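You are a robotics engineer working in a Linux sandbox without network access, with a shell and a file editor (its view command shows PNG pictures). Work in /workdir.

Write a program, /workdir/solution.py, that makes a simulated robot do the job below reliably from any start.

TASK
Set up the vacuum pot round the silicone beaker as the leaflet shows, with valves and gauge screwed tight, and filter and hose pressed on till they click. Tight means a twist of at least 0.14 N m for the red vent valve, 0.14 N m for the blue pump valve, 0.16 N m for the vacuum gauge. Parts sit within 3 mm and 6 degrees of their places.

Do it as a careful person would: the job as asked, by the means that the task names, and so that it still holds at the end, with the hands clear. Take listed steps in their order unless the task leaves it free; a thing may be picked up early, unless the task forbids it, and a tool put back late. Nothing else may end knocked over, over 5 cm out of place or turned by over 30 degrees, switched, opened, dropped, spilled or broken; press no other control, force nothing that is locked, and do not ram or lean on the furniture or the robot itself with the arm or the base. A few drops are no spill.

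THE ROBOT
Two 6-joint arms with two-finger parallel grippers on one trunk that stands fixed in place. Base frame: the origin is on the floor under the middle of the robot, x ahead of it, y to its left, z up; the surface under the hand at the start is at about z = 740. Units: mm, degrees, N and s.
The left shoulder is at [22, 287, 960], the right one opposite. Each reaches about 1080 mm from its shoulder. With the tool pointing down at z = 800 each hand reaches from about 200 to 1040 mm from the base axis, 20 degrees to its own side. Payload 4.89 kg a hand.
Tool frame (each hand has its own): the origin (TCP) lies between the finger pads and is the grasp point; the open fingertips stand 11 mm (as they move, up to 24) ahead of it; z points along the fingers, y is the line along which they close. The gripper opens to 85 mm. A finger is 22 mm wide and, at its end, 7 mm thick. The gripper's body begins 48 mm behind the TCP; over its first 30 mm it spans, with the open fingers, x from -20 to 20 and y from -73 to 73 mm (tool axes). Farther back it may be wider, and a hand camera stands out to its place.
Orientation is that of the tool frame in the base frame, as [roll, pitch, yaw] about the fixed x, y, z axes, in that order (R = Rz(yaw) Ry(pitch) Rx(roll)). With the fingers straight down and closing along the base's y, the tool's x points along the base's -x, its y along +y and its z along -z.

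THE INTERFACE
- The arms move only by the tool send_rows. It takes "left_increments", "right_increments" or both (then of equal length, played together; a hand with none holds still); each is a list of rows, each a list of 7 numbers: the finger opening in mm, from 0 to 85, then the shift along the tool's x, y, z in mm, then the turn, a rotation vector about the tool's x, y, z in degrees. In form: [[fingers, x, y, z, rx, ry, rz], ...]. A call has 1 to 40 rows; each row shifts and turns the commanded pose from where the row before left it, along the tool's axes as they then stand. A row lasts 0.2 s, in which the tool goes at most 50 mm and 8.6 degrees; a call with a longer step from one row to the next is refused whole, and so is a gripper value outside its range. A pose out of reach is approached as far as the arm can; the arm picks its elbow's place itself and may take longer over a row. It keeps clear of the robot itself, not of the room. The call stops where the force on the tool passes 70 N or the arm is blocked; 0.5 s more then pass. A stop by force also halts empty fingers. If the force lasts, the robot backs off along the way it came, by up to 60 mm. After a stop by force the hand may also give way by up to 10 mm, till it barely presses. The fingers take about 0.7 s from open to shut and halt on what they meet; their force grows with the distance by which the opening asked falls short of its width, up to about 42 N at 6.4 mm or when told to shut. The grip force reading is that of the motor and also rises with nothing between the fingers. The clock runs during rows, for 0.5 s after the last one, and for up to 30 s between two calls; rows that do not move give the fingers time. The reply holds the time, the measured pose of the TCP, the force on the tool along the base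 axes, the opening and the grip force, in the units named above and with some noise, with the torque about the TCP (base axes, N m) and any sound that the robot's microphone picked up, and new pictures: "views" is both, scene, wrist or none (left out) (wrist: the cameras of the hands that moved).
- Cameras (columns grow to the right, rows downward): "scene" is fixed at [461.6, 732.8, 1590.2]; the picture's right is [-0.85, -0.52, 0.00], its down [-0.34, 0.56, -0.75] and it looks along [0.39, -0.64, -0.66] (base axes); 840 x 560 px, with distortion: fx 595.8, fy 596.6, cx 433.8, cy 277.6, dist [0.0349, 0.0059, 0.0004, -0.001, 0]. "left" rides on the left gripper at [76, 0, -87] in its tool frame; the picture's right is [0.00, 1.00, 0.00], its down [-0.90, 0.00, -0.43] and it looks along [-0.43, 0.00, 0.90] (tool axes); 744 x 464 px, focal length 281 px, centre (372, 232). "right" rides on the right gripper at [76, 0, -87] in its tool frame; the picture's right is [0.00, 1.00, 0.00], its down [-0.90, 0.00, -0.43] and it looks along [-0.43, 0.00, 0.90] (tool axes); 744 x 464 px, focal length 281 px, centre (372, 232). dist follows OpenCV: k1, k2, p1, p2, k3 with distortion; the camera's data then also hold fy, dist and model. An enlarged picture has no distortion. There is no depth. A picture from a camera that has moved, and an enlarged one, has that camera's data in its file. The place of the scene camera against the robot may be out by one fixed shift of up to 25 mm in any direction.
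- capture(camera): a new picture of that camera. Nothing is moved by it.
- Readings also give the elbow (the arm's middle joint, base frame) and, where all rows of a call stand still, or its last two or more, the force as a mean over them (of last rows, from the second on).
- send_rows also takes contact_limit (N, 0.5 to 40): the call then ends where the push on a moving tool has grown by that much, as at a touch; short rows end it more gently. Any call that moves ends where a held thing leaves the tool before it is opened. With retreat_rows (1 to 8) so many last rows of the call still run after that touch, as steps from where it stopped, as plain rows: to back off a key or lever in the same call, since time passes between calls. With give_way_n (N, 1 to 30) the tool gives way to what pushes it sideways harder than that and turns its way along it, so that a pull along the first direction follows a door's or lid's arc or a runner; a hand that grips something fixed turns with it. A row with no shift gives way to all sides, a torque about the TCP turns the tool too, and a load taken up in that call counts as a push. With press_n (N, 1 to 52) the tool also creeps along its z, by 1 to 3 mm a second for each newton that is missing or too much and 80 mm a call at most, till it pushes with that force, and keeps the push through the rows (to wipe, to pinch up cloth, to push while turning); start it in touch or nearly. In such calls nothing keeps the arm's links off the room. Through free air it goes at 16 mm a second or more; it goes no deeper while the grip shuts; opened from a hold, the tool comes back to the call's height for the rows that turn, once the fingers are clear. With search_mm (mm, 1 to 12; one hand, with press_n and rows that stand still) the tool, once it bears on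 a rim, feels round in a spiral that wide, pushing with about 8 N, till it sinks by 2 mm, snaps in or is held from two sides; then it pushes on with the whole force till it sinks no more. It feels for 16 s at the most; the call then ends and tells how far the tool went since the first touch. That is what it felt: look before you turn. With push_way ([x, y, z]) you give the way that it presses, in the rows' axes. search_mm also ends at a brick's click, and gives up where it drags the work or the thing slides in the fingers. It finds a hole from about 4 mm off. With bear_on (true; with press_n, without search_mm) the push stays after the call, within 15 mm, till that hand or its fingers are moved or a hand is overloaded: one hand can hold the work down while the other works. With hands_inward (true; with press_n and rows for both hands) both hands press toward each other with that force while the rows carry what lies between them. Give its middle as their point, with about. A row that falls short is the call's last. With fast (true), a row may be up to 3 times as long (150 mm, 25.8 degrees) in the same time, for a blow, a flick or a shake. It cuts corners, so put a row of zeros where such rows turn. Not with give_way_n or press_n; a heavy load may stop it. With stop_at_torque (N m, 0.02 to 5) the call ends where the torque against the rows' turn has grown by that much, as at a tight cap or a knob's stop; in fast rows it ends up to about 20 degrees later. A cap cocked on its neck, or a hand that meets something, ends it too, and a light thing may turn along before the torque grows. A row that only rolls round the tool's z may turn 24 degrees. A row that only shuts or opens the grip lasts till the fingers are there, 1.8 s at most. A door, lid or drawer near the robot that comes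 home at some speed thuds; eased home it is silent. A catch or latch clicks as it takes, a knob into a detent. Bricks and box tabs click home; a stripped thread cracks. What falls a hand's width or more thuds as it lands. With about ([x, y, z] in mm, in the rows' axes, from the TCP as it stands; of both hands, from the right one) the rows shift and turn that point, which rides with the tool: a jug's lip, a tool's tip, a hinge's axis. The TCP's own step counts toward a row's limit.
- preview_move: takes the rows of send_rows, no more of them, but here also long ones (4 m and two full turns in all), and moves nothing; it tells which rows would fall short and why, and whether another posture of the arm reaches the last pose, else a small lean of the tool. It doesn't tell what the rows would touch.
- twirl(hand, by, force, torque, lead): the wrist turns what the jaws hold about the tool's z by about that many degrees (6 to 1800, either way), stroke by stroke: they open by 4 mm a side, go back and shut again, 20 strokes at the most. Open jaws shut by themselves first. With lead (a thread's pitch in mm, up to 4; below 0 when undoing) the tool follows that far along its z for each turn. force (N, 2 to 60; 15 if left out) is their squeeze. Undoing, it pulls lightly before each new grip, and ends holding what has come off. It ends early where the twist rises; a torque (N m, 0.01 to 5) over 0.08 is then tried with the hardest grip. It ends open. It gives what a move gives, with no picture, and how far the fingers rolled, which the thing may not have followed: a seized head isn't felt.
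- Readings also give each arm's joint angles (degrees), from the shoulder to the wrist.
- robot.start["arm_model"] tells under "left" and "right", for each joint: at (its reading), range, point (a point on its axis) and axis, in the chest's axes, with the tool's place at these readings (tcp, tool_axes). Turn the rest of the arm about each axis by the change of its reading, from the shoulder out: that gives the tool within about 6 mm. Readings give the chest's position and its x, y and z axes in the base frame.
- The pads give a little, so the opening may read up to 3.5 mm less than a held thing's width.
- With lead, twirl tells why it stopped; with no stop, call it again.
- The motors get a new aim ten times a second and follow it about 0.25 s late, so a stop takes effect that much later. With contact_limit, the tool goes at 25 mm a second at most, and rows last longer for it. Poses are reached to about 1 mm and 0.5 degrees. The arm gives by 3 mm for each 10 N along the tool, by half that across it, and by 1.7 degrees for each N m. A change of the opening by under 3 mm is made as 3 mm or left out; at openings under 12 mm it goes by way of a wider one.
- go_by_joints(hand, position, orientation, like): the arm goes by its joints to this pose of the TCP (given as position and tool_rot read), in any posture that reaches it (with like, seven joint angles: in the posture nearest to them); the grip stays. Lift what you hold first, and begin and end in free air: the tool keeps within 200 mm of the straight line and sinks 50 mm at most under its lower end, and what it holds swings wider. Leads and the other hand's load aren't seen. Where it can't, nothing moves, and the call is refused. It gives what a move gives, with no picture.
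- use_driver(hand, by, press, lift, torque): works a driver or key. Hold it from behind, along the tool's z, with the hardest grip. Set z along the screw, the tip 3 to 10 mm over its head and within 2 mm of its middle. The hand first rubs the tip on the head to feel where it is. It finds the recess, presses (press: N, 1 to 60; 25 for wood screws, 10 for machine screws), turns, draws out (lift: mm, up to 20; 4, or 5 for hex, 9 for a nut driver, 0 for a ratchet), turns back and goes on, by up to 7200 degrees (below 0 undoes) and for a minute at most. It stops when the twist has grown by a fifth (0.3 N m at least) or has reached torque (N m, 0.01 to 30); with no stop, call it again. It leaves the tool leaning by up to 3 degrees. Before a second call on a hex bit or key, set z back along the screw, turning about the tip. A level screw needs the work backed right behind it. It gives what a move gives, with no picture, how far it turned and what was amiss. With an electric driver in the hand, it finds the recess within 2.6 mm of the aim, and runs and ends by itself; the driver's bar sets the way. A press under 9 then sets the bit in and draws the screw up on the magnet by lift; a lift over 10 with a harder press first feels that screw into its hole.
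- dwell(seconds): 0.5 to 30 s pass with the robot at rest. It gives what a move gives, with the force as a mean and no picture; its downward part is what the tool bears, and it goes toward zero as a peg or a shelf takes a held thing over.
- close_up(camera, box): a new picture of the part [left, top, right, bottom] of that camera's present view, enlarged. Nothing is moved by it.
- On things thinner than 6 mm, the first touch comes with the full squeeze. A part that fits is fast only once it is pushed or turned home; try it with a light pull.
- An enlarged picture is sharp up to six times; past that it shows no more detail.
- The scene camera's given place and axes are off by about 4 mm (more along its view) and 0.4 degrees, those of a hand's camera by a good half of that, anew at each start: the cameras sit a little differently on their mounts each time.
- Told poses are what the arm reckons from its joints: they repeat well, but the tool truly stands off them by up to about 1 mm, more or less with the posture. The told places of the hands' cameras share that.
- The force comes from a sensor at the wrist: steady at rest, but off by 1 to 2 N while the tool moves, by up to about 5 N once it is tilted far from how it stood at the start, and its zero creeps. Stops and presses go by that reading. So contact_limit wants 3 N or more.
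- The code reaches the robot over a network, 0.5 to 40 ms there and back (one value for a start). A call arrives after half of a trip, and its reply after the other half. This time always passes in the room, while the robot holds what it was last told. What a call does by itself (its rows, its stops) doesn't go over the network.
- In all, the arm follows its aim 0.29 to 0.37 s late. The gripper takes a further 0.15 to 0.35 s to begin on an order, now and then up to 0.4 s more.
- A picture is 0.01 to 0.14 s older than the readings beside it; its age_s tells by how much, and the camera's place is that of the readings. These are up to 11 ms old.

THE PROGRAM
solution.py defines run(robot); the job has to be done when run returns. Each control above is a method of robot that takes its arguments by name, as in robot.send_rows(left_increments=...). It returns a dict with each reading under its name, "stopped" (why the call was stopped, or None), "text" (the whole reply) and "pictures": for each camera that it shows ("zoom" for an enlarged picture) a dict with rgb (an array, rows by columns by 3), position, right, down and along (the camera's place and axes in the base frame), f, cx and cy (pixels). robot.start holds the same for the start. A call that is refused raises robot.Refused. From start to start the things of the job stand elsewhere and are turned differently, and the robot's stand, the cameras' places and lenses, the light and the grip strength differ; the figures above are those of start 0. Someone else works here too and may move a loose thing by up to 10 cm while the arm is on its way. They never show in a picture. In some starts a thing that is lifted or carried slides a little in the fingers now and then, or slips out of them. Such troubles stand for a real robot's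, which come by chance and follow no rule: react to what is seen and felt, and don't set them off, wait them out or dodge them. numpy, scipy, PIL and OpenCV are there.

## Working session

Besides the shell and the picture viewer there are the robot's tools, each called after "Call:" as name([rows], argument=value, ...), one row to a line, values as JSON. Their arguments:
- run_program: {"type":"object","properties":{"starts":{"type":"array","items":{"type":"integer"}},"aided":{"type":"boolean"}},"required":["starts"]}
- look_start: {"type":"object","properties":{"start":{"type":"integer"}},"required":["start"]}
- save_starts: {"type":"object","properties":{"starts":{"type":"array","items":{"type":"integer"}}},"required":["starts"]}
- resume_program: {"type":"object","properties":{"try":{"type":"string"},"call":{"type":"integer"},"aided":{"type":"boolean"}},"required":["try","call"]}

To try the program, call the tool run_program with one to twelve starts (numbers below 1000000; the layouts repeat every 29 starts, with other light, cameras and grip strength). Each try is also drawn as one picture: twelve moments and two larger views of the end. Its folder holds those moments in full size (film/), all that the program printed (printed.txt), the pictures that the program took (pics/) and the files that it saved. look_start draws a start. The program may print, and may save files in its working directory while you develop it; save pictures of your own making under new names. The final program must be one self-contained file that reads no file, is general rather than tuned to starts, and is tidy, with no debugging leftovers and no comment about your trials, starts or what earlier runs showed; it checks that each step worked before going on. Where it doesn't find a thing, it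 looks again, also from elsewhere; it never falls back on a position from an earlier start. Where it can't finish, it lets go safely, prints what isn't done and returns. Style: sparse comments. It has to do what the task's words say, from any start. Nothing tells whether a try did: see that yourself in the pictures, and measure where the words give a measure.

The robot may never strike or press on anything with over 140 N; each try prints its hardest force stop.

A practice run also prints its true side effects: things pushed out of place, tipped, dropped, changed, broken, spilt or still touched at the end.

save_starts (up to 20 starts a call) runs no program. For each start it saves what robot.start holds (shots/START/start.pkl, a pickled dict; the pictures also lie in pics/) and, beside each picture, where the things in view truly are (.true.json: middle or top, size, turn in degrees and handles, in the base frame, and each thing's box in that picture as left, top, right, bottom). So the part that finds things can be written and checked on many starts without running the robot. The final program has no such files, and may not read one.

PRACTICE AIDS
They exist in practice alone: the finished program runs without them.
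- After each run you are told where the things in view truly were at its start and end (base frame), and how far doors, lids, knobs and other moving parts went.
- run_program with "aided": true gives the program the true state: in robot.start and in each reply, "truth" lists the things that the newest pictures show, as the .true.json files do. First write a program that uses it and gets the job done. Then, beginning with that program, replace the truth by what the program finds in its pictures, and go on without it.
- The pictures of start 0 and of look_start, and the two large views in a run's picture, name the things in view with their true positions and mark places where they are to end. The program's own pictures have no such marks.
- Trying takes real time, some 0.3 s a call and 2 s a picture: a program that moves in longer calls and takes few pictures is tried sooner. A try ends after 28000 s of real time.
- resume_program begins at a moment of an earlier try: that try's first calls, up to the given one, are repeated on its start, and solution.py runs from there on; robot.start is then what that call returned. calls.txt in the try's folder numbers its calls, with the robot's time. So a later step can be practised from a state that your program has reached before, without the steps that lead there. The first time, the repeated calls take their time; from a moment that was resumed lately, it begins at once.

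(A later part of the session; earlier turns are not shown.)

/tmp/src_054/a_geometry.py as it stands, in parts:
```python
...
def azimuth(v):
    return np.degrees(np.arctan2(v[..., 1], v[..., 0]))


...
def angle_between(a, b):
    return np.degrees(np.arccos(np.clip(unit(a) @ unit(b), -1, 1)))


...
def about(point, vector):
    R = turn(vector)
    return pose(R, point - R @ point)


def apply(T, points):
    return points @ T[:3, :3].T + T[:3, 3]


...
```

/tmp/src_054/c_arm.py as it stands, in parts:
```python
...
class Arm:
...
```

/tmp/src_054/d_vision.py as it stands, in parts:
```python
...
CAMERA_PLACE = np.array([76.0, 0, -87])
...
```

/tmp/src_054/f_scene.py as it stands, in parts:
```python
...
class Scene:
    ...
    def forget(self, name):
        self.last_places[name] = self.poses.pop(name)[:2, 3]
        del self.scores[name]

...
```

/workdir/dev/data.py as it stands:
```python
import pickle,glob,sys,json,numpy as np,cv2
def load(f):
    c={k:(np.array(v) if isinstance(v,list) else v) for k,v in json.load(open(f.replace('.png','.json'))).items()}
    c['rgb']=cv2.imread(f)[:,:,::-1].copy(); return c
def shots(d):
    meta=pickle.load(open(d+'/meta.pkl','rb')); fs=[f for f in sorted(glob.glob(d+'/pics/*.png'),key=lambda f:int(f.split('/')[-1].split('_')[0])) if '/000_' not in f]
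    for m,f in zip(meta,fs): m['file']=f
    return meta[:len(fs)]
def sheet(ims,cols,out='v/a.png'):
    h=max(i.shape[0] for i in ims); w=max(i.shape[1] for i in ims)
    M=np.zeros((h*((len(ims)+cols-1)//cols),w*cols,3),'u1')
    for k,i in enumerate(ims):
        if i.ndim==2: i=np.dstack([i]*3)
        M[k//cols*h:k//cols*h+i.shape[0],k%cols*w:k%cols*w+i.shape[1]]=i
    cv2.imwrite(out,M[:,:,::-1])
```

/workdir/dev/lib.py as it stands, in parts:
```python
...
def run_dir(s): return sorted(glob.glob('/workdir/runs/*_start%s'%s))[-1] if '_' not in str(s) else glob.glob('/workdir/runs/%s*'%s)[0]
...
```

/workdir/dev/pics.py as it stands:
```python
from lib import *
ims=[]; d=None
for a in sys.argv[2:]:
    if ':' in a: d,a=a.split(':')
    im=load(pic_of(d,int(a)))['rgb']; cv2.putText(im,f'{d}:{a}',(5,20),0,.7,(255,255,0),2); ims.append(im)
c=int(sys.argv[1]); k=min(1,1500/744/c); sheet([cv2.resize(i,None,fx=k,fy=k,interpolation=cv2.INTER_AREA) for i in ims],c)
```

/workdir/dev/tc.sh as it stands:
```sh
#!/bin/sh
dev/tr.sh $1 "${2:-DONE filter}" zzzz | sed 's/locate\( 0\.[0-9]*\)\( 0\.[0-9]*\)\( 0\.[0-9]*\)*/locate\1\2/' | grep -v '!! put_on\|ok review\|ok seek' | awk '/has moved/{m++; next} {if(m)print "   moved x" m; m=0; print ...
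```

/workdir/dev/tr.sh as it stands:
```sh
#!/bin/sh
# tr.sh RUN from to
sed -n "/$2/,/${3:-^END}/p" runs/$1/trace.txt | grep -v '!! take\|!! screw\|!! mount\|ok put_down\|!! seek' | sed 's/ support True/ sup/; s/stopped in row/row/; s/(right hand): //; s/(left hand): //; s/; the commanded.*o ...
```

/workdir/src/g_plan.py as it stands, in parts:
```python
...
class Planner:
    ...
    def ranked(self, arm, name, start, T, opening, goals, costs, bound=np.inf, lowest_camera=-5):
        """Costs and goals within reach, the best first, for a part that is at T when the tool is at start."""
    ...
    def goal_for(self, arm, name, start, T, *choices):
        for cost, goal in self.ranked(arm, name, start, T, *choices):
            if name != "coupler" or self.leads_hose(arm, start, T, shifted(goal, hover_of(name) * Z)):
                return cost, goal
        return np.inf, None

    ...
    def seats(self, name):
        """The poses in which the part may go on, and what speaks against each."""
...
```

View /workdir/v/a.png

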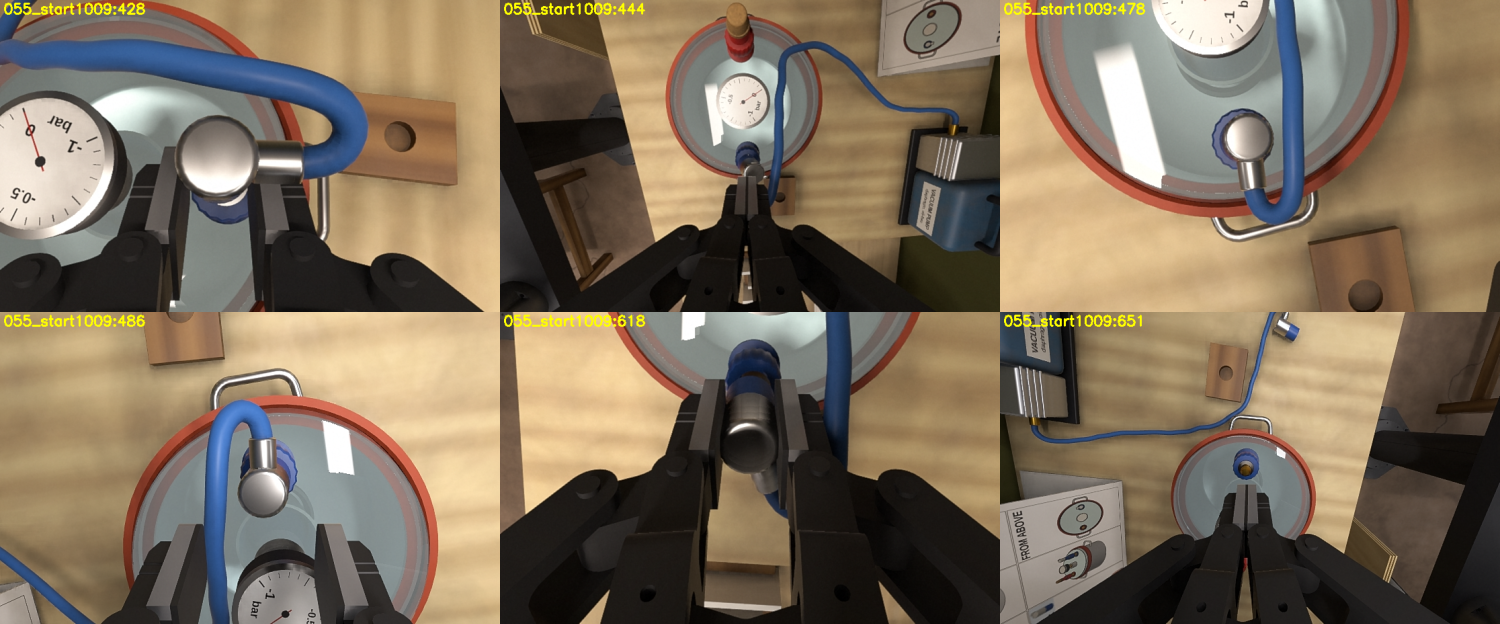

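```bash
cd /workdir; awk '$1>=476 && $1<=503' runs/055_start1004/rows.txt | cut -c1-220; ls runs/055_start1004/pics | sed -n 1,400p | awk -F_ '$1>=452 && $1<=512' | grep png | tr '\n' ' '; rm -f v/a.png; python dev/pics.py 3 055_start1004:455 055_start1004:456 055_start1004:468 055_start1004:478 055_start1004:485 055_start1004:492
```

```text
476 r 2 g26 [0. 0. 0. 0. 0. 0.] | [ 717.5 -251.1 1076.8] [ 179.1   69.2 -131.7] F [0.  1.7 2.5] T [-0.36, 0.25, -0.12] w 25.5 0.0
477 l 2 g0 [0. 0. 0. 0. 0. 0.] | [ 810.5 -134.6 1060.5] [-140.    30.2  139.8] F [-1.4  0.4  1. ] T [0.02, -0.08, 0.13] w 18.9 33.5
479 r 21 g26 [ -56.6 -224.7 -181.4   47.    93.6  114.9] | [ 600.9 -520.1 1200.7] [-179.9  -24.7   89.9] F [-0.8  1.6  1.1] T [-0.26, -0.15, 0.0] w 25.5 0.0
480 r 2 g26 [0. 0. 0. 0. 0. 0.] | [ 601.  -520.2 1200.3] [-179.9  -24.7   90. ] F [-0.6  1.4  0.6] T [-0.23, -0.12, 0.0] w 25.5 0.0
481 l 17 g0 [  49.    23.4 -129.9  -56.1   -4.1  -29.2] | [ 726.2  -36.5 1154.8] [-179.9   24.2  173.7] F [ 1.   0.3 -1.1] T [-0.01, 0.13, -0.06] w 18.9 32.6
482 l 2 g0 [0. 0. 0. 0. 0. 0.] | [ 726.5  -36.5 1154.9] [-179.9   24.2  173.7] F [ 1.4  0.  -1.2] T [0.03, 0.17, -0.06] w 18.9 33.1
483 r 8 g85 [181.5 132.  267.8  -0.1  40.3  -0. ] | [ 732.1 -198.7 1124.3] [-179.7  -65.4   89.7] F [0.3 1.4 2.2] T [-0.38, 0.0, 0.16] w 85.1 0.2
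484 r 2 g85 [0. 0. 0. 0. 0. 0.] | [ 732.1 -198.8 1124.3] [-179.8  -65.4   89.7] F [0.1 1.3 3.1] T [-0.49, -0.01, 0.12] w 85.1 0.0
486 r 8 g85 [-157.  -131.8 -282.8    0.   -40.4   -0.1] | [ 601.2 -520.6 1200.9] [179.9 -25.2  90. ] F [-0.3  0.8  0.4] T [-0.17, -0.05, 0.03] w 85.1 0.0
487 r 2 g85 [0. 0. 0. 0. 0. 0.] | [ 601.4 -520.3 1200.9] [180.  -25.1  90. ] F [-0.2  0.6  0.5] T [-0.12, -0.06, 0.03] w 85.1 0.0
489 l 1 g0 [0. 0. 0. 0. 0. 0.] | [ 726.7  -36.2 1154.5] [-179.9   24.2  173.7] F [ 0.5  0.3 -1.1] T [-0.01, 0.04, -0.05] w 18.9 32.6
490 l 23 g0 [  78.  -199.9  179.1    0.     0.     0. ] | [ 707.5 -235.9  959.5] [-179.9   24.2  173.7] F [ 0.4 -0.2 -0.8] T [-0.02, 0.15, -0.06] w 18.9 32.4
491 l 2 g0 [0. 0. 0. 0. 0. 0.] | [ 707.5 -235.8  959.6] [-179.9   24.2  173.7] F [ 0.3 -0.4 -0.5] T [0.0, 0.14, -0.05] w 18.9 33.2
493 l 6 g0 [ 9.7  0.  19.5  0.   0.   0. ] | [ 706.6 -235.9  938.4] [-179.9   24.3  173.7] F [-0.4 -0.8  1. ] T [0.03, 0.08, -0.03] w 18.9 32.5
494 l 11 g0 [ 5.4  0.  11.8  0.   0.   0. ] | [ 706.3 -235.3  926. ] [-179.8   24.4  173.6] F [-2.  -1.3  3.2] T [0.01, -0.02, -0.05] w 18.9 32.6
495 l 1 g23 [0. 0. 0. 0. 0. 0.] | [ 705.7 -235.3  927.1] [-179.8   24.5  173.5] F [ 0.2  0.  -0.9] T [0.01, 0.09, -0.04] w 23.7 1.9
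496 l 5 g23 [0. 0. 0. 0. 0. 0.] | [ 705.8 -235.3  927.3] [-179.8   24.6  173.5] F [ 0.1  0.2 -0.9] T [-0.01, 0.06, -0.04] w 23.7 2.0
497 l 1 g34 [0. 0. 0. 0. 0. 0.] | [ 705.8 -235.3  927.4] [-179.8   24.6  173.5] F [ 0.9  0.2 -0.5] T [0.02, 0.1, 0.0] w 34.0 0.1
498 l 5 g34 [  0.   0. -50.   0.   0.   0.] | [ 686.5 -233.1  970.3] [-179.8   24.6  174. ] F [ 0.8  0.5 -0.9] T [-0.02, 0.05, -0.02] w 34.0 0.1
499 l 2 g34 [0. 0. 0. 0. 0. 0.] | [ 686.7 -233.   970.3] [-179.8   24.6  174. ] F [ 1.   0.2 -1.2] T [0.02, 0.05, 0.0] w 34.0 0.1
500 l 21 g34 [-398.6  565.1 -280.9    0.1   49.4  -93.1] | [ 601.7  519.7 1203.2] [-179.9  -25.   -90.1] F [-0.4  0.1  0.8] T [0.05, -0.03, 0.01] w 34.0 0.0
501 l 2 g34 [0. 0. 0. 0. 0. 0.] | [ 601.9  519.3 1202.9] [-179.9  -24.8  -90.2] F [-0.5  0.6  0.5] T [-0.02, -0.04, 0.02] w 34.0 0.1
502 r 6 g85 [197.4 138.6 116.5   0.   -0.1   0. ] | [ 739.  -291.3 1178.2] [179.9 -24.9  90.2] F [0.2 0.4 0.6] T [-0.1, -0.05, 0.08] w 85.1 0.0
503 r 2 g85 [0. 0. 0. 0. 0. 0.] | [ 738.9 -291.5 1178.2] [-180.   -24.8   90.2] F [0.  0.3 0.8] T [-0.1, -0.04, 0.06] w 85.1 0.1
455_zoom.png 464_zoom.png 469_zoom.png 474_zoom.png 478_zoom.png 483_zoom.png 487_zoom.png 504_zoom.png 505_zoom.png 506_zoom.png 507_zoom.png 510_zoom.png 511_zoom.png 
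```

View /workdir/v/a.png

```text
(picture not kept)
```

```bash
cd /workdir; bash dev/tc.sh 055_start1008 | cut -c1-200
```

```text
[523 1112] DONE filter cpu 200
[528 1125] locate 0.55 0.56 by [-2. 0. -0.1] coupler [ 603.7 -183.9 885.7] yaw -67 tilt 86.8
[530 1125] TANGLED
[530 1125] HANDOVER at [ 620.4 -142.7 1024.9] barb 41 taker lean 77 tw 158 lo 1.5 seat barb 0
[530 1125] PLAN coupler right 12.0 w 18.7 25.7 pick lean 32 tw 131 hi place lean 46 tw -34 hi yaw 41
[540 1139] locate 0.51 0.49
[544 1151] took 0.49 shown 0.48 [-0. -0.1 -0. ] 0.0 w 17.9 coupler [ 605.6 -184.2 885.8] yaw -66 tilt 87.1 F [-0.2 0.4 -1. ]
[545 1159] > right ['row 33 the held thing left the tool] F [-1.1 -1.1 0.1] w 0.0
[545 1159] !! hand_over the right arm stopped: row 33 the held thing left the tool; the commanded pose is now the measured one
   moved x1
[579 1182] locate 0.48 0.48 by [-0.2 -0.3 -0. ] coupler [ 585.2 -152.7 877.6] yaw -173
[581 1182] TANGLED
[581 1182] PLAN coupler right 2.5 w 18.7 34 pick lean 0 tw 7 hi place lean 0 tw 135 hi yaw -45
   moved x2
[607 1203] locate 0.45 0.45 by [ 0.1 0.1 -0. ] coupler [ 568. -157.4 877.6] yaw -32
[609 1203] TANGLED
[609 1203] PLAN coupler right 2.2 w 18.7 34 pick lean 15 tw 148 hi place lean 15 tw -180 hi yaw 0
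   moved x1
[627 1227] locate 0.49 0.49 by [-2.3 2.3 -0.1] coupler [ 585.5 -152.2 877.5] yaw -127
[629 1227] TANGLED
[629 1227] PLAN coupler right 3.4 w 18.7 34 pick lean 15 tw 53 hi place lean 15 tw -180 hi yaw 0
   moved x2
[656 1250] locate 0.50 0.50 by [0. 0.3 0.1] coupler [ 585.7 -152.5 877
[658 1250] TANGLED
[658 1250] PLAN coupler right 2.4 w 18.7 34 pick lean 15 tw 25 hi place lean 15 tw -180 hi yaw 0
   moved x1
[676 1268] locate 0.44 0.43 by [2.5 2.1 0. ] coupler [ 568.1 -157.4 877.6] yaw -32
[678 1268] TANGLED
[678 1268] PLAN coupler right 2.2 w 18.7 34 pick lean 15 tw 148 hi place lean 15 tw -180 hi yaw 0
   moved x2
[705 1297] locate 0.48 0.48 by [-0.4 -1. -0. ] coupler [ 585.2 -152.8 877.6] yaw -156
[707 1297] TANGLED
[707 1297] PLAN coupler right 2.7 w 18.7 34 pick lean 15 tw 24 hi place lean 15 tw -180 hi yaw 0
[716 1305] locate 0.41 0.42 by [-19.5 -6.5 -0. ] coupler [ 565.7 -159.
   moved x1
[759 1351] locate 0.48 0.48 by [-3.6 -3.5 -0. ] coupler [ 587.2 -145. 877.6] yaw -145
[761 1351] TANGLED
[761 1351] PLAN coupler right 4.0 w 18.7 34 pick lean 15 tw 35 hi place lean 15 tw -120 hi yaw 60
[770 1359] locate 0.44 0.44 by [-19.3 -9.4 0. ] coupler [ 567.9 -154.4
[778 1369] locate 0.46 0.47 by [18.4 9.6 -0. ] coupler [ 586.3 -144.8 877.6] yaw -117
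[780 1369] TANGLED
[780 1369] PLAN coupler right 3.9 w 18.7 34 pick lean 15 tw -117 hi place lean 15 tw -45 hi yaw -45
[790 1375] locate 0.44 0.45 by [ 2.6 1.8 -0.3] coupler 
[798 1383] locate 0.50 0.49 by [-2.2 -1.6 0.3] coupler [ 586.7 -144.6 877.6] yaw -148
[800 1383] TANGLED
[800 1383] PLAN coupler right 4.0 w 18.7 34 pick lean 15 tw 32 hi place lean 15 tw -135 hi yaw 45
[809 1391] locate 0.44 0.43 by [-18.9 -9.4 -0. ] coupler [ 567.8 -154.
   moved x1
[846 1436] locate 0.50 0.50 by [-0.4 0.6 0. ] coupler [ 588.2 -140.2 877.6] yaw -168
[848 1436] TANGLED
[848 1436] PLAN coupler left 3.0 w 18.7 34 pick lean 15 tw 12 hi place lean 15 tw -150 hi yaw 30
   moved x3
[884 1472] locate 0.50 0.50 by [-0.3 0. 0. ] coupler [ 588.2 -140.8 877.6] yaw -169
[886 1472] TANGLED
[886 1472] PLAN coupler right 2.9 w 18.7 34 pick lean 0 tw 11 hi place lean 0 tw -135 hi yaw 45
[894 1479] locate 0.36 0.37 by [-6. -0.8 -1.1] coupler [ 582.2 -141.6 876.5] yaw -170
[895 1486] > right ['row 16 touch'] F [ 0. -0.7 1.6] w 33.8
[896 1487] !! reach something is in the fingers' way
[908 1495] locate 0.50 0.49 by [-1.4 -0.4 1.2] coupler [ 588.8 -141. 8
[910 1495] TANGLED
[910 1495] PLAN coupler right 4.9 w 18.7 34 pick lean 30 tw 11 hi place lean 30 tw -135 hi yaw 45
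[920 1503] locate 0.50 0.50 by [1.9 0.9 0.3] coupler [ 
[931 1530] END cpu 354
```

```bash
cd /workdir; awk '$1>=540 && $1<=546' runs/055_start1008/rows.txt | cut -c1-220; rm -f v/a.png; python dev/pics.py 3 055_start1008:530 055_start1008:544 055_start1008:581 055_start1008:716 055_start1008:920 055_start1009:746
```

```text
541 r 17 g26 [ 0.3 -2.3 50.5 -0.9  0.1  1.8] | [ 592.5 -165.7  907.3] [-168.1  -29.4  -73.8] F [-0.3  1.   0.3] T [-0.1, -0.02, 0.0] w 25.8 0.0
542 r 1 g0 [0. 0. 0. 0. 0. 0.] | [ 592.5 -165.8  907.6] [-168.5  -29.1  -73.6] F [-0.6 -0.4  1. ] T [-0.01, -0.02, 0.06] w 17.9 30.4
544 r 4 g0 [ 14.8  -5.2 -25.6   0.    0.    0. ] | [ 593.  -165.6  937.3] [-168.5  -29.   -73.6] F [-0.2  0.4 -1. ] T [-0.03, -0.06, 0.01] w 17.9 31.2
545 r 33 g0 [  42.4  -18.1 -100.6 -101.    34.9  122.2] | [ 629.5 -148.9 1045.2] [-173.7  -45.   127.4] F [-1.1 -1.1  0.1] T [0.14, -0.08, -0.18] w 0.0 24.2
546 r 6 g85 [  64.1    6.8 -119.1  -27.6  -18.5   31.5] | [ 650.1 -161.6 1179.3] [179.9 -24.8  90.1] F [-1.3 -1.3  0.4] T [0.18, -0.19, -0.11] w 85.1 0.0Traceback (most recent call last):
  File "/workdir/dev/pics.py", line 5, in <module>
    im=load(pic_of(d,int(a)))['rgb']; cv2.putText(im,f'{d}:{a}',(5,20),0,.7,(255,255,0),2); ims.append(im)
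            ~~~~~~^^^^^^^^^^
  File "/workdir/dev/lib.py", line 57, in pic_of
    return sorted(glob.glob(run_dir(d)+'/pics/*_zoom.png'),key=lambda f:int(f.split('/')[-1].split('_')[0]))[cs.index(call)-len(cs)]
                                                                                                             ~~~~~~~~^^^^^^
ValueError: 544 is not in list
```

View /workdir/v/a.png

```text
The path /workdir/v/a.png does not exist. Please provide a valid path.
```

```bash
cd /workdir; rm -f v/a.png; python dev/pics.py 3 055_start1008:530 055_start1008:543 055_start1008:581 055_start1008:707 055_start1008:910 055_start1009:746; ls runs/055_start1008/film
```

```text
00_0s.png
01_38s.png
02_86s.png
03_139s.png
04_233s.png
05_340s.png
06_546s.png
07_757s.png
08_993s.png
09_1163s.png
10_1359s.png
11_1530s.png
```

View /workdir/v/a.png

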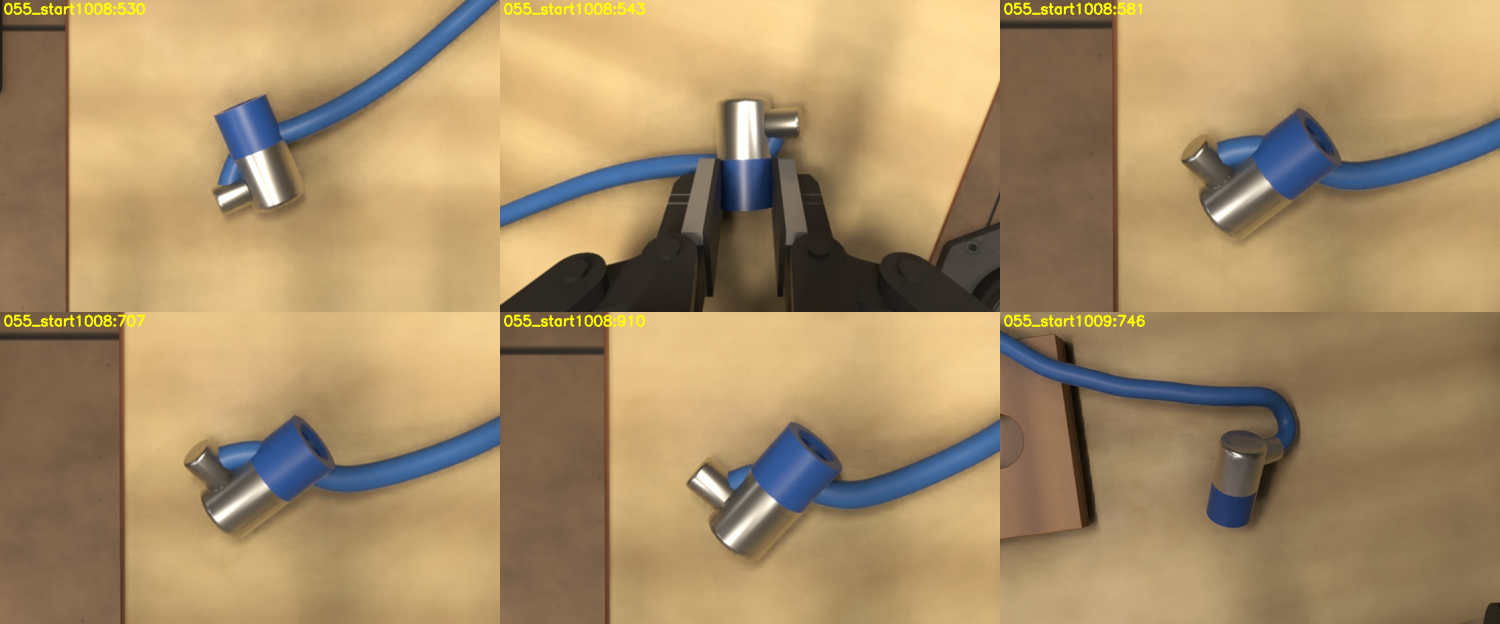

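```bash
cd /workdir; awk '($1>=675 && $1<=683) || ($1>=716 && $1<=724)' runs/055_start1009/rows.txt | cut -c1-200; rm -f v/a.png; python dev/pics.py 3 055_start1009:666 055_start1009:677 055_start1009:680 055_start1009:707 055_start1009:718 055_start1009:721
```

```text
675 r 36 g0 [-150.5   62.5 -113.   -65.9  -22.1  -96.1] | [ 740.1 -134.8 1114.1] [-170.5   45.1  -73. ] F [1.3 1.3 0.4] T [-0.25, 0.12, 0.0] w 18.9 29.1
676 r 2 g0 [0. 0. 0. 0. 0. 0.] | [ 740.1 -134.9 1114. ] [-170.5   45.1  -73.1] F [1.1 1.6 0.5] T [-0.3, 0.1, -0.02] w 18.9 28.6
678 l 12 g34 [ 324.2 -176.7  351.6   56.8   14.1   68.5] | [ 685.5    4.6 1141.1] [-107.8    4.  -157.7] F [-0.1  0.3 -0.2] T [-0.12, 0.05, -0.08] w 34.1 0.1
679 l 2 g34 [0. 0. 0. 0. 0. 0.] | [ 685.     4.9 1141.2] [-107.6    3.9 -157.7] F [ 0.   0.5 -0.7] T [-0.19, 0.04, -0.11] w 34.1 0.0
681 l 33 g34 [ -1.9  -0.5 110.9  -0.1  -0.4   0. ] | [ 725.4  -80.9 1111. ] [-108.2    4.1 -157.1] F [-2.   3.9 -1.7] T [-0.13, 0.14, -0.12] w 34.5 1.6
682 l 8 g34 [  0.    0.  -91.5   0.    0.    0. ] | [ 690.6   -2.1 1139.2] [-108.     4.2 -157.1] F [ 0.1  0.7 -1.9] T [-0.34, -0.04, -0.13] w 34.1 0.1
683 r 1 g0 [0. 0. 0. 0. 0. 0.] | [ 741.8 -136.9 1115.1] [-170.    44.9  -73.1] F [1.  1.9 0.5] T [-0.35, 0.1, -0.05] w 18.9 28.9
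716 r 19 g0 [  75.1 -142.6  -48.5   30.6   35.5  -26.4] | [ 743.9 -141.3 1041.2] [-177.1  -66.   108.1] F [ 1.5  2.1 -0.4] T [-0.25, 0.05, -0.01] w 18.9 28.5
717 r 2 g0 [0. 0. 0. 0. 0. 0.] | [ 744.4 -141.3 1041.3] [-177.6  -65.8  108.7] F [ 1.5  2.3 -0.5] T [-0.25, 0.06, 0.05] w 18.9 29.5
719 l 13 g34 [ 357.9 -241.   320.1   48.5   -9.    76.5] | [ 672.7  -21.  1108.7] [-124.5   18.1 -156.7] F [ 0.3  0.2 -0.4] T [-0.13, 0.06, -0.13] w 34.1 0.0
720 l 2 g34 [0. 0. 0. 0. 0. 0.] | [ 672.8  -21.  1108.5] [-124.3   18.1 -156.7] F [-0.1  0.3 -0.2] T [-0.11, 0.07, -0.08] w 34.1 0.1
722 l 32 g34 [  0.4  -3.5 109.7  -1.1   0.3  -5.8] | [ 718.5  -88.  1058.5] [-125.    13.1 -153.9] F [-2.   3.2 -0.3] T [-0.14, 0.06, -0.1] w 34.5 0.9
723 l 8 g34 [  0.    0.  -87.2   0.    0.    0. ] | [ 677.2  -28.6 1106.1] [-124.6   13.2 -153.8] F [ 0.4  0.2 -0.9] T [-0.18, 0.04, -0.12] w 34.1 0.1
724 r 4 g0 [18.2 -0.3 -8.2  0.   0.   0. ] | [ 745.3 -143.6 1061.5] [-177.9  -65.6  108.6] F [ 1.1  2.9 -1. ] T [-0.28, 0.1, 0.07] w 18.9 28.8
```

View /workdir/v/a.png

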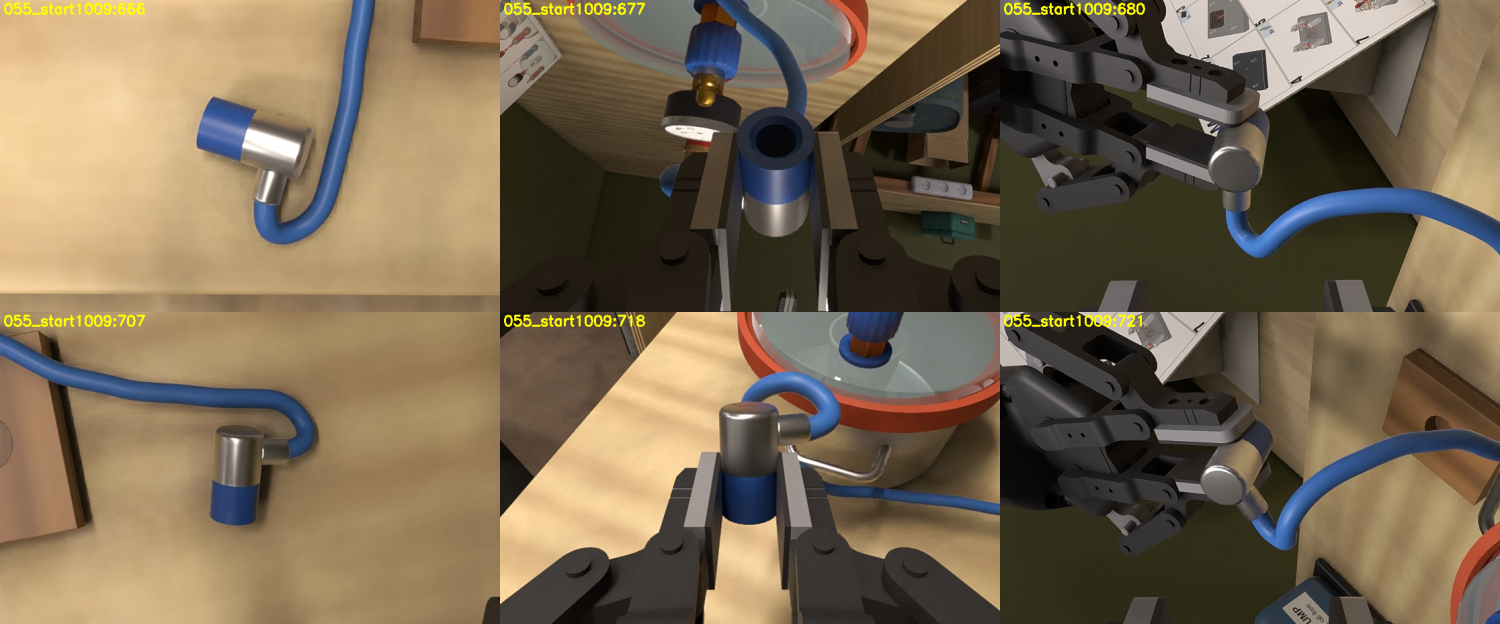

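```bash
cd /workdir; cat dev/t_plan2.py; cat dev/resume.py; cat dev/lib.py | sed -n 1,80p
```

```text
from lib import *
class Rob: pass
d,call,name=sys.argv[1:4]
S=Scene(); S.__dict__.update(pickle.load(open(run_dir(d)+'/scene%s.pkl'%call,'rb')))
S.first_places=S.first_places if isinstance(S.first_places,dict) else {}
r=Rob(); r.start=pickle.load(open(run_dir(d)+'/start.pkl','rb')); arms=[Arm(r,'left'),Arm(r,'right')]; P=Planner(S,arms); t0=time.time(); T=S.poses[name]
def tl(t): return '%.0f@%.0f'%(angle_between(t[:3,2],-Z),azimuth(-t[:3,0]))
p=P.bring(name); a=p.grasp.tool; b=p.goal@np.linalg.inv(T)@a
o='%s %.0fs %s cost %.1f %s at%.1f o%.0f %s %s'%(d,time.time()-t0,p.arm.name,p.cost,'' if p.final else 'SHUNT',p.grasp.hold.at,p.grasp.hold.opening,tl(a),tl(b))
if p.second:
    g=p.second.grasp; tip=corners(hand_boxes(18.7)[0]); o+=' HANDOVER floor %.1f lean %.0f cost %.1f'%(apply(g.tool,tip)[:,2].min(),angle_between(g.tool[:3,2],-Z),g.cost)
print(o)

# ---- resume: settings in /workdir/dev/resume.txt = "RUN CALL LASTPART"
def run(robot):
    global _rob
    import os
    name,call,last=open('/workdir/dev/resume.txt').read().split()[:3]; call=int(call); d='/workdir/runs/'+name
    f=d+'/start.pkl' if os.path.exists(d+'/start.pkl') else '/workdir/shots/%s/start.pkl'%name.split('start')[1]
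    first=_pk.load(open(f,'rb')); now=robot.start
    _rob=_R(robot); _rob.start=first; _rob.n=call
    job=Job(_rob)
    for arm in job.arms:
        arm.reply=now; arm.aim=arm.pose; arm.opening=min(85.,arm.width)
    job.scene.__dict__.update(_pk.load(open(d+'/scene%d.pkl'%call,'rb')))
    for v in _pk.load(open(d+'/views.pkl','rb')):
        if 'arm' in v: c=job.cameras[job.arms[v['arm']=='right']]
        else: c=job.cameras[job.arms[int(v['tool'][1,3]<100)]] if v['call']<45 else None
        if c and v['tint'] is not None: c.mount_error,c.tint,c.calibrated=v['err'],v['tint'],True
    job.done=list(job.scene.built)
    try:
        for n in SEATS:
            job.mount(n)
            if n.split()[0]==last: break
    except Exception: _rob.log(_tb.format_exc())
    job.finish(); _rob.log('END')
import sys,glob,time; sys.path.insert(0,'/workdir/dev')
from data import *
for f in sorted(glob.glob('/workdir/src/[a-h]_*.py')): exec(compile(open(f).read(),f,'exec'))
np.set_printoptions(precision=2, suppress=True, linewidth=200)
NAMES={'pot':'vacuum pot','beaker':'silicone beaker','gasket':'rubber gasket','lid':'acrylic lid','red valve':'red vent valve','blue valve':'blue pump valve','gauge':'vacuum gauge','filter':'air filter','coupler':'blue hose coupler'}
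def tint_of(m):
    im=load(m['file'])['rgb'].astype('f4'); return np.median(chroma(im[20:240,260:500]).reshape(-1,2),0)
def mkview(m,tint,shift=np.eye(4)): return View(load(m['file']),m['T'],m['w'],shift,tint)
def draw(view,pts,k=1,im=None,col=(0,255,0),gain=1.):
    if im is None: im=cv2.resize(np.clip(view.rgb*gain,0,255).astype('u1'),None,fx=k,fy=k,interpolation=cv2.INTER_CUBIC)
    for p in (view.project(pts)+.5)*k-.5: cv2.circle(im,(int(p[0]*16),int(p[1]*16)),14,col,-1,cv2.LINE_AA,4)
    return im
def run_views(d):
    ms=shots(d); err={}; tint={}
    for m in ms:
        if m['label']=='fingers' and m['arm'] not in err: err[m['arm']]=mount_error_of(mkview(m,np.zeros(2)))[0]
        if m['label'][0] in 'LR' and m['arm'] not in tint: tint[m['arm']]=tint_of(m)
    for m in ms: m['view']=mkview(m,tint[m['arm']],err[m['arm']])
    return ms
def crop(view,P,half,size=400,gain=1.,pts=None):
    c=view.project(P); k=size/(2*half*view.focal/view.depth(P))
    M=np.array([[k,0,size/2-k*c[0]],[0,k,size/2-k*c[1]]])
    im=cv2.warpAffine(np.clip(view.rgb*gain,0,255).astype('u1'),M,(size,size),flags=cv2.INTER_CUBIC)
    if pts is not None:
        for p in view.project(pts)*k+M[:,2]: cv2.circle(im,(int(p[0]*16),int(p[1]*16)),16,(0,255,0),-1,cv2.LINE_AA,4)
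    return im
def survey_views(d):
    ms=shots(d); err={}; tint={}; V={}
    for m in ms:
        if m['label']=='fingers': err[m['arm']]=mount_error_of(mkview(m,np.zeros(2)))[0]
        if m['label'] in('L1','R1'): tint[m['arm']]=tint_of(m)
    for m in ms:
        if m['label'][0] in 'LR':
            v=V[m['label']]=mkview(m,tint[m['arm']],err[m['arm']]); c=load(m['file']); k=744/232
            big=cv2.resize(c['rgb'],(int(744*k),int(464*k)),interpolation=cv2.INTER_CUBIC)
            for t in ms:
                if t['label']=='tile'+m['label']:
                    z=load(t['file']); x0,y0=[int(round(b*k)) for b in t['box'][:2]]; big[y0:y0+464,x0:x0+744]=z['rgb']
            v.big=big; v.pic=c; v.args=(m['T'],m['w'],err[m['arm']],tint[m['arm']])
    return V,ms[-1]['truth']
def fake_zoom(v,P,half):
    k=744/232; u=v.project(P)+.5; h=half*v.focal/v.depth(P); x0,y0=(max(0,int((q-h)*k)) for q in u); x1,y1=(int((q+h)*k) for q in u)
    c=dict(v.pic); c.update(rgb=v.big[y0:y1,x0:x1],f=c['f']*k,cx=c['cx']*k-x0,cy=c['cy']*k-y0); return View(c,*v.args)

def mount_error_of(view):
    fit = best(fit_edges([view], pad_edges, shifted(view.tool, start), view.eye + start, [5, 5, 5, 0.3, 0.3, 0.3]) for start in 2.5 * np.array(list(product((-1, 1), repeat=3))))
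    return np.linalg.inv(fit.pose) @ view.tool, fit.score
class FakeCam:
    def __init__(s,v): s.v=v; s.n=0
    def look(s,points=None):
        if points is None: return s.v
        s.n+=1; v=s.v; k=744/232; p=(v.project(points)+.5).clip(0,[744,464]); x0,y0=((p.min(0)-8).clip(0)*k).astype(int); x1,y1=((p.max(0)+8)*k).astype(int)
        c=dict(v.pic); c.update(rgb=v.big[y0:y1,x0:x1],f=c['f']*k,cx=c['cx']*k-x0,cy=c['cy']*k-y0); return View(c,*v.args)
def run_dir(s): return sorted(glob.glob('/workdir/runs/*_start%s'%s))[-1] if '_' not in str(s) else glob.glob('/workdir/runs/%s*'%s)[0]
def pic_of(d,call):
    cs=[m['call'] for m in pickle.load(open(run_dir(d)+'/views.pkl','rb'))]
    return sorted(glob.glob(run_dir(d)+'/pics/*_zoom.png'),key=lambda f:int(f.split('/')[-1].split('_')[0]))[cs.index(call)-len(cs)]
def view_of(d,call):
    m=[m for m in pickle.load(open(run_dir(d)+'/views.pkl','rb')) if m['call']==call][0]
    return View(load(pic_of(d,call)),m['tool'],m['opening'],m['err'],m['tint'])
```

```bash
cd /workdir; export OMP_NUM_THREADS=1; cat > dev/t_sw.py <<'EOF'
from lib import *
class Rob: pass
d,call,ac,sw=sys.argv[1:5]
S=Scene(); S.__dict__.update(pickle.load(open(run_dir(d)+'/scene%s.pkl'%call,'rb')))
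r=Rob(); r.start=pickle.load(open(run_dir(d)+'/start.pkl','rb')); arms=[Arm(r,'left'),Arm(r,'right')]; P=Planner(S,arms)
name,tool,w,hw,in_hand,_=pickle.load(open(run_dir(d)+'/aside%s.pkl'%ac,'rb')); S.forget('coupler')
m=[m for m in pickle.load(open(run_dir(d)+'/views.pkl','rb')) if m['call']==int(ac)][0]; arm=arms[m['arm']=='left']
for s in map(float,sw.split(',')):
    T=about(apply(tool,17*Z),s*tool[:3,1])@tool@in_hand
    o=[]
    for low in (-5,-45,-80):
        t0=time.time(); seats=P.seats('coupler')
        rk=P.ranked(arm,'coupler',tool,T,34,*seats,np.inf,low)
        c,g=P.goal_for(arm,'coupler',tool,T,34,*seats,np.inf,low)
        o.append('%d:%s'%(len(rk),'-' if g is None else '%.1f yaw %.0f'%(c,azimuth(g[:3,0]))))
    rel=np.linalg.inv(T)@tool
    print(arm.name,s,'rel lean %.0f cam %.0f'%(angle_between(rel[:3,2],-Z),rel[2,:3]@CAMERA_PLACE),o)
EOF
python dev/t_sw.py 055_start1004 456 485 -90,-70,-53,-30,0,30,45,53,60,70,80
```

```text
left -90.0 rel lean 66 cam 105 ['4:-', '4:-', '4:-']
left -70.0 rel lean 46 cam 115 ['8:3.1 yaw 114', '8:3.1 yaw 114', '8:3.1 yaw 114']
left -53.0 rel lean 29 cam 113 ['7:3.1 yaw 114', '7:3.1 yaw 114', '7:3.1 yaw 114']
left -30.0 rel lean 6 cam 94 ['6:3.2 yaw 114', '6:3.2 yaw 114', '6:3.2 yaw 114']
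left 0.0 rel lean 24 cam 48 ['11:0.6 yaw -6', '11:0.6 yaw -6', '11:0.6 yaw -6']
left 30.0 rel lean 54 cam -11 ['0:-', '9:0.7 yaw -6', '9:0.7 yaw -6']
left 45.0 rel lean 69 cam -40 ['0:-', '6:0.8 yaw -6', '6:0.8 yaw -6']
left 53.0 rel lean 77 cam -55 ['0:-', '0:-', '4:0.9 yaw -6']
left 60.0 rel lean 84 cam -67 ['0:-', '0:-', '3:0.9 yaw -6']
left 70.0 rel lean 94 cam -82 ['0:-', '0:-', '0:-']
left 80.0 rel lean 104 cam -95 ['0:-', '0:-', '0:-']
```

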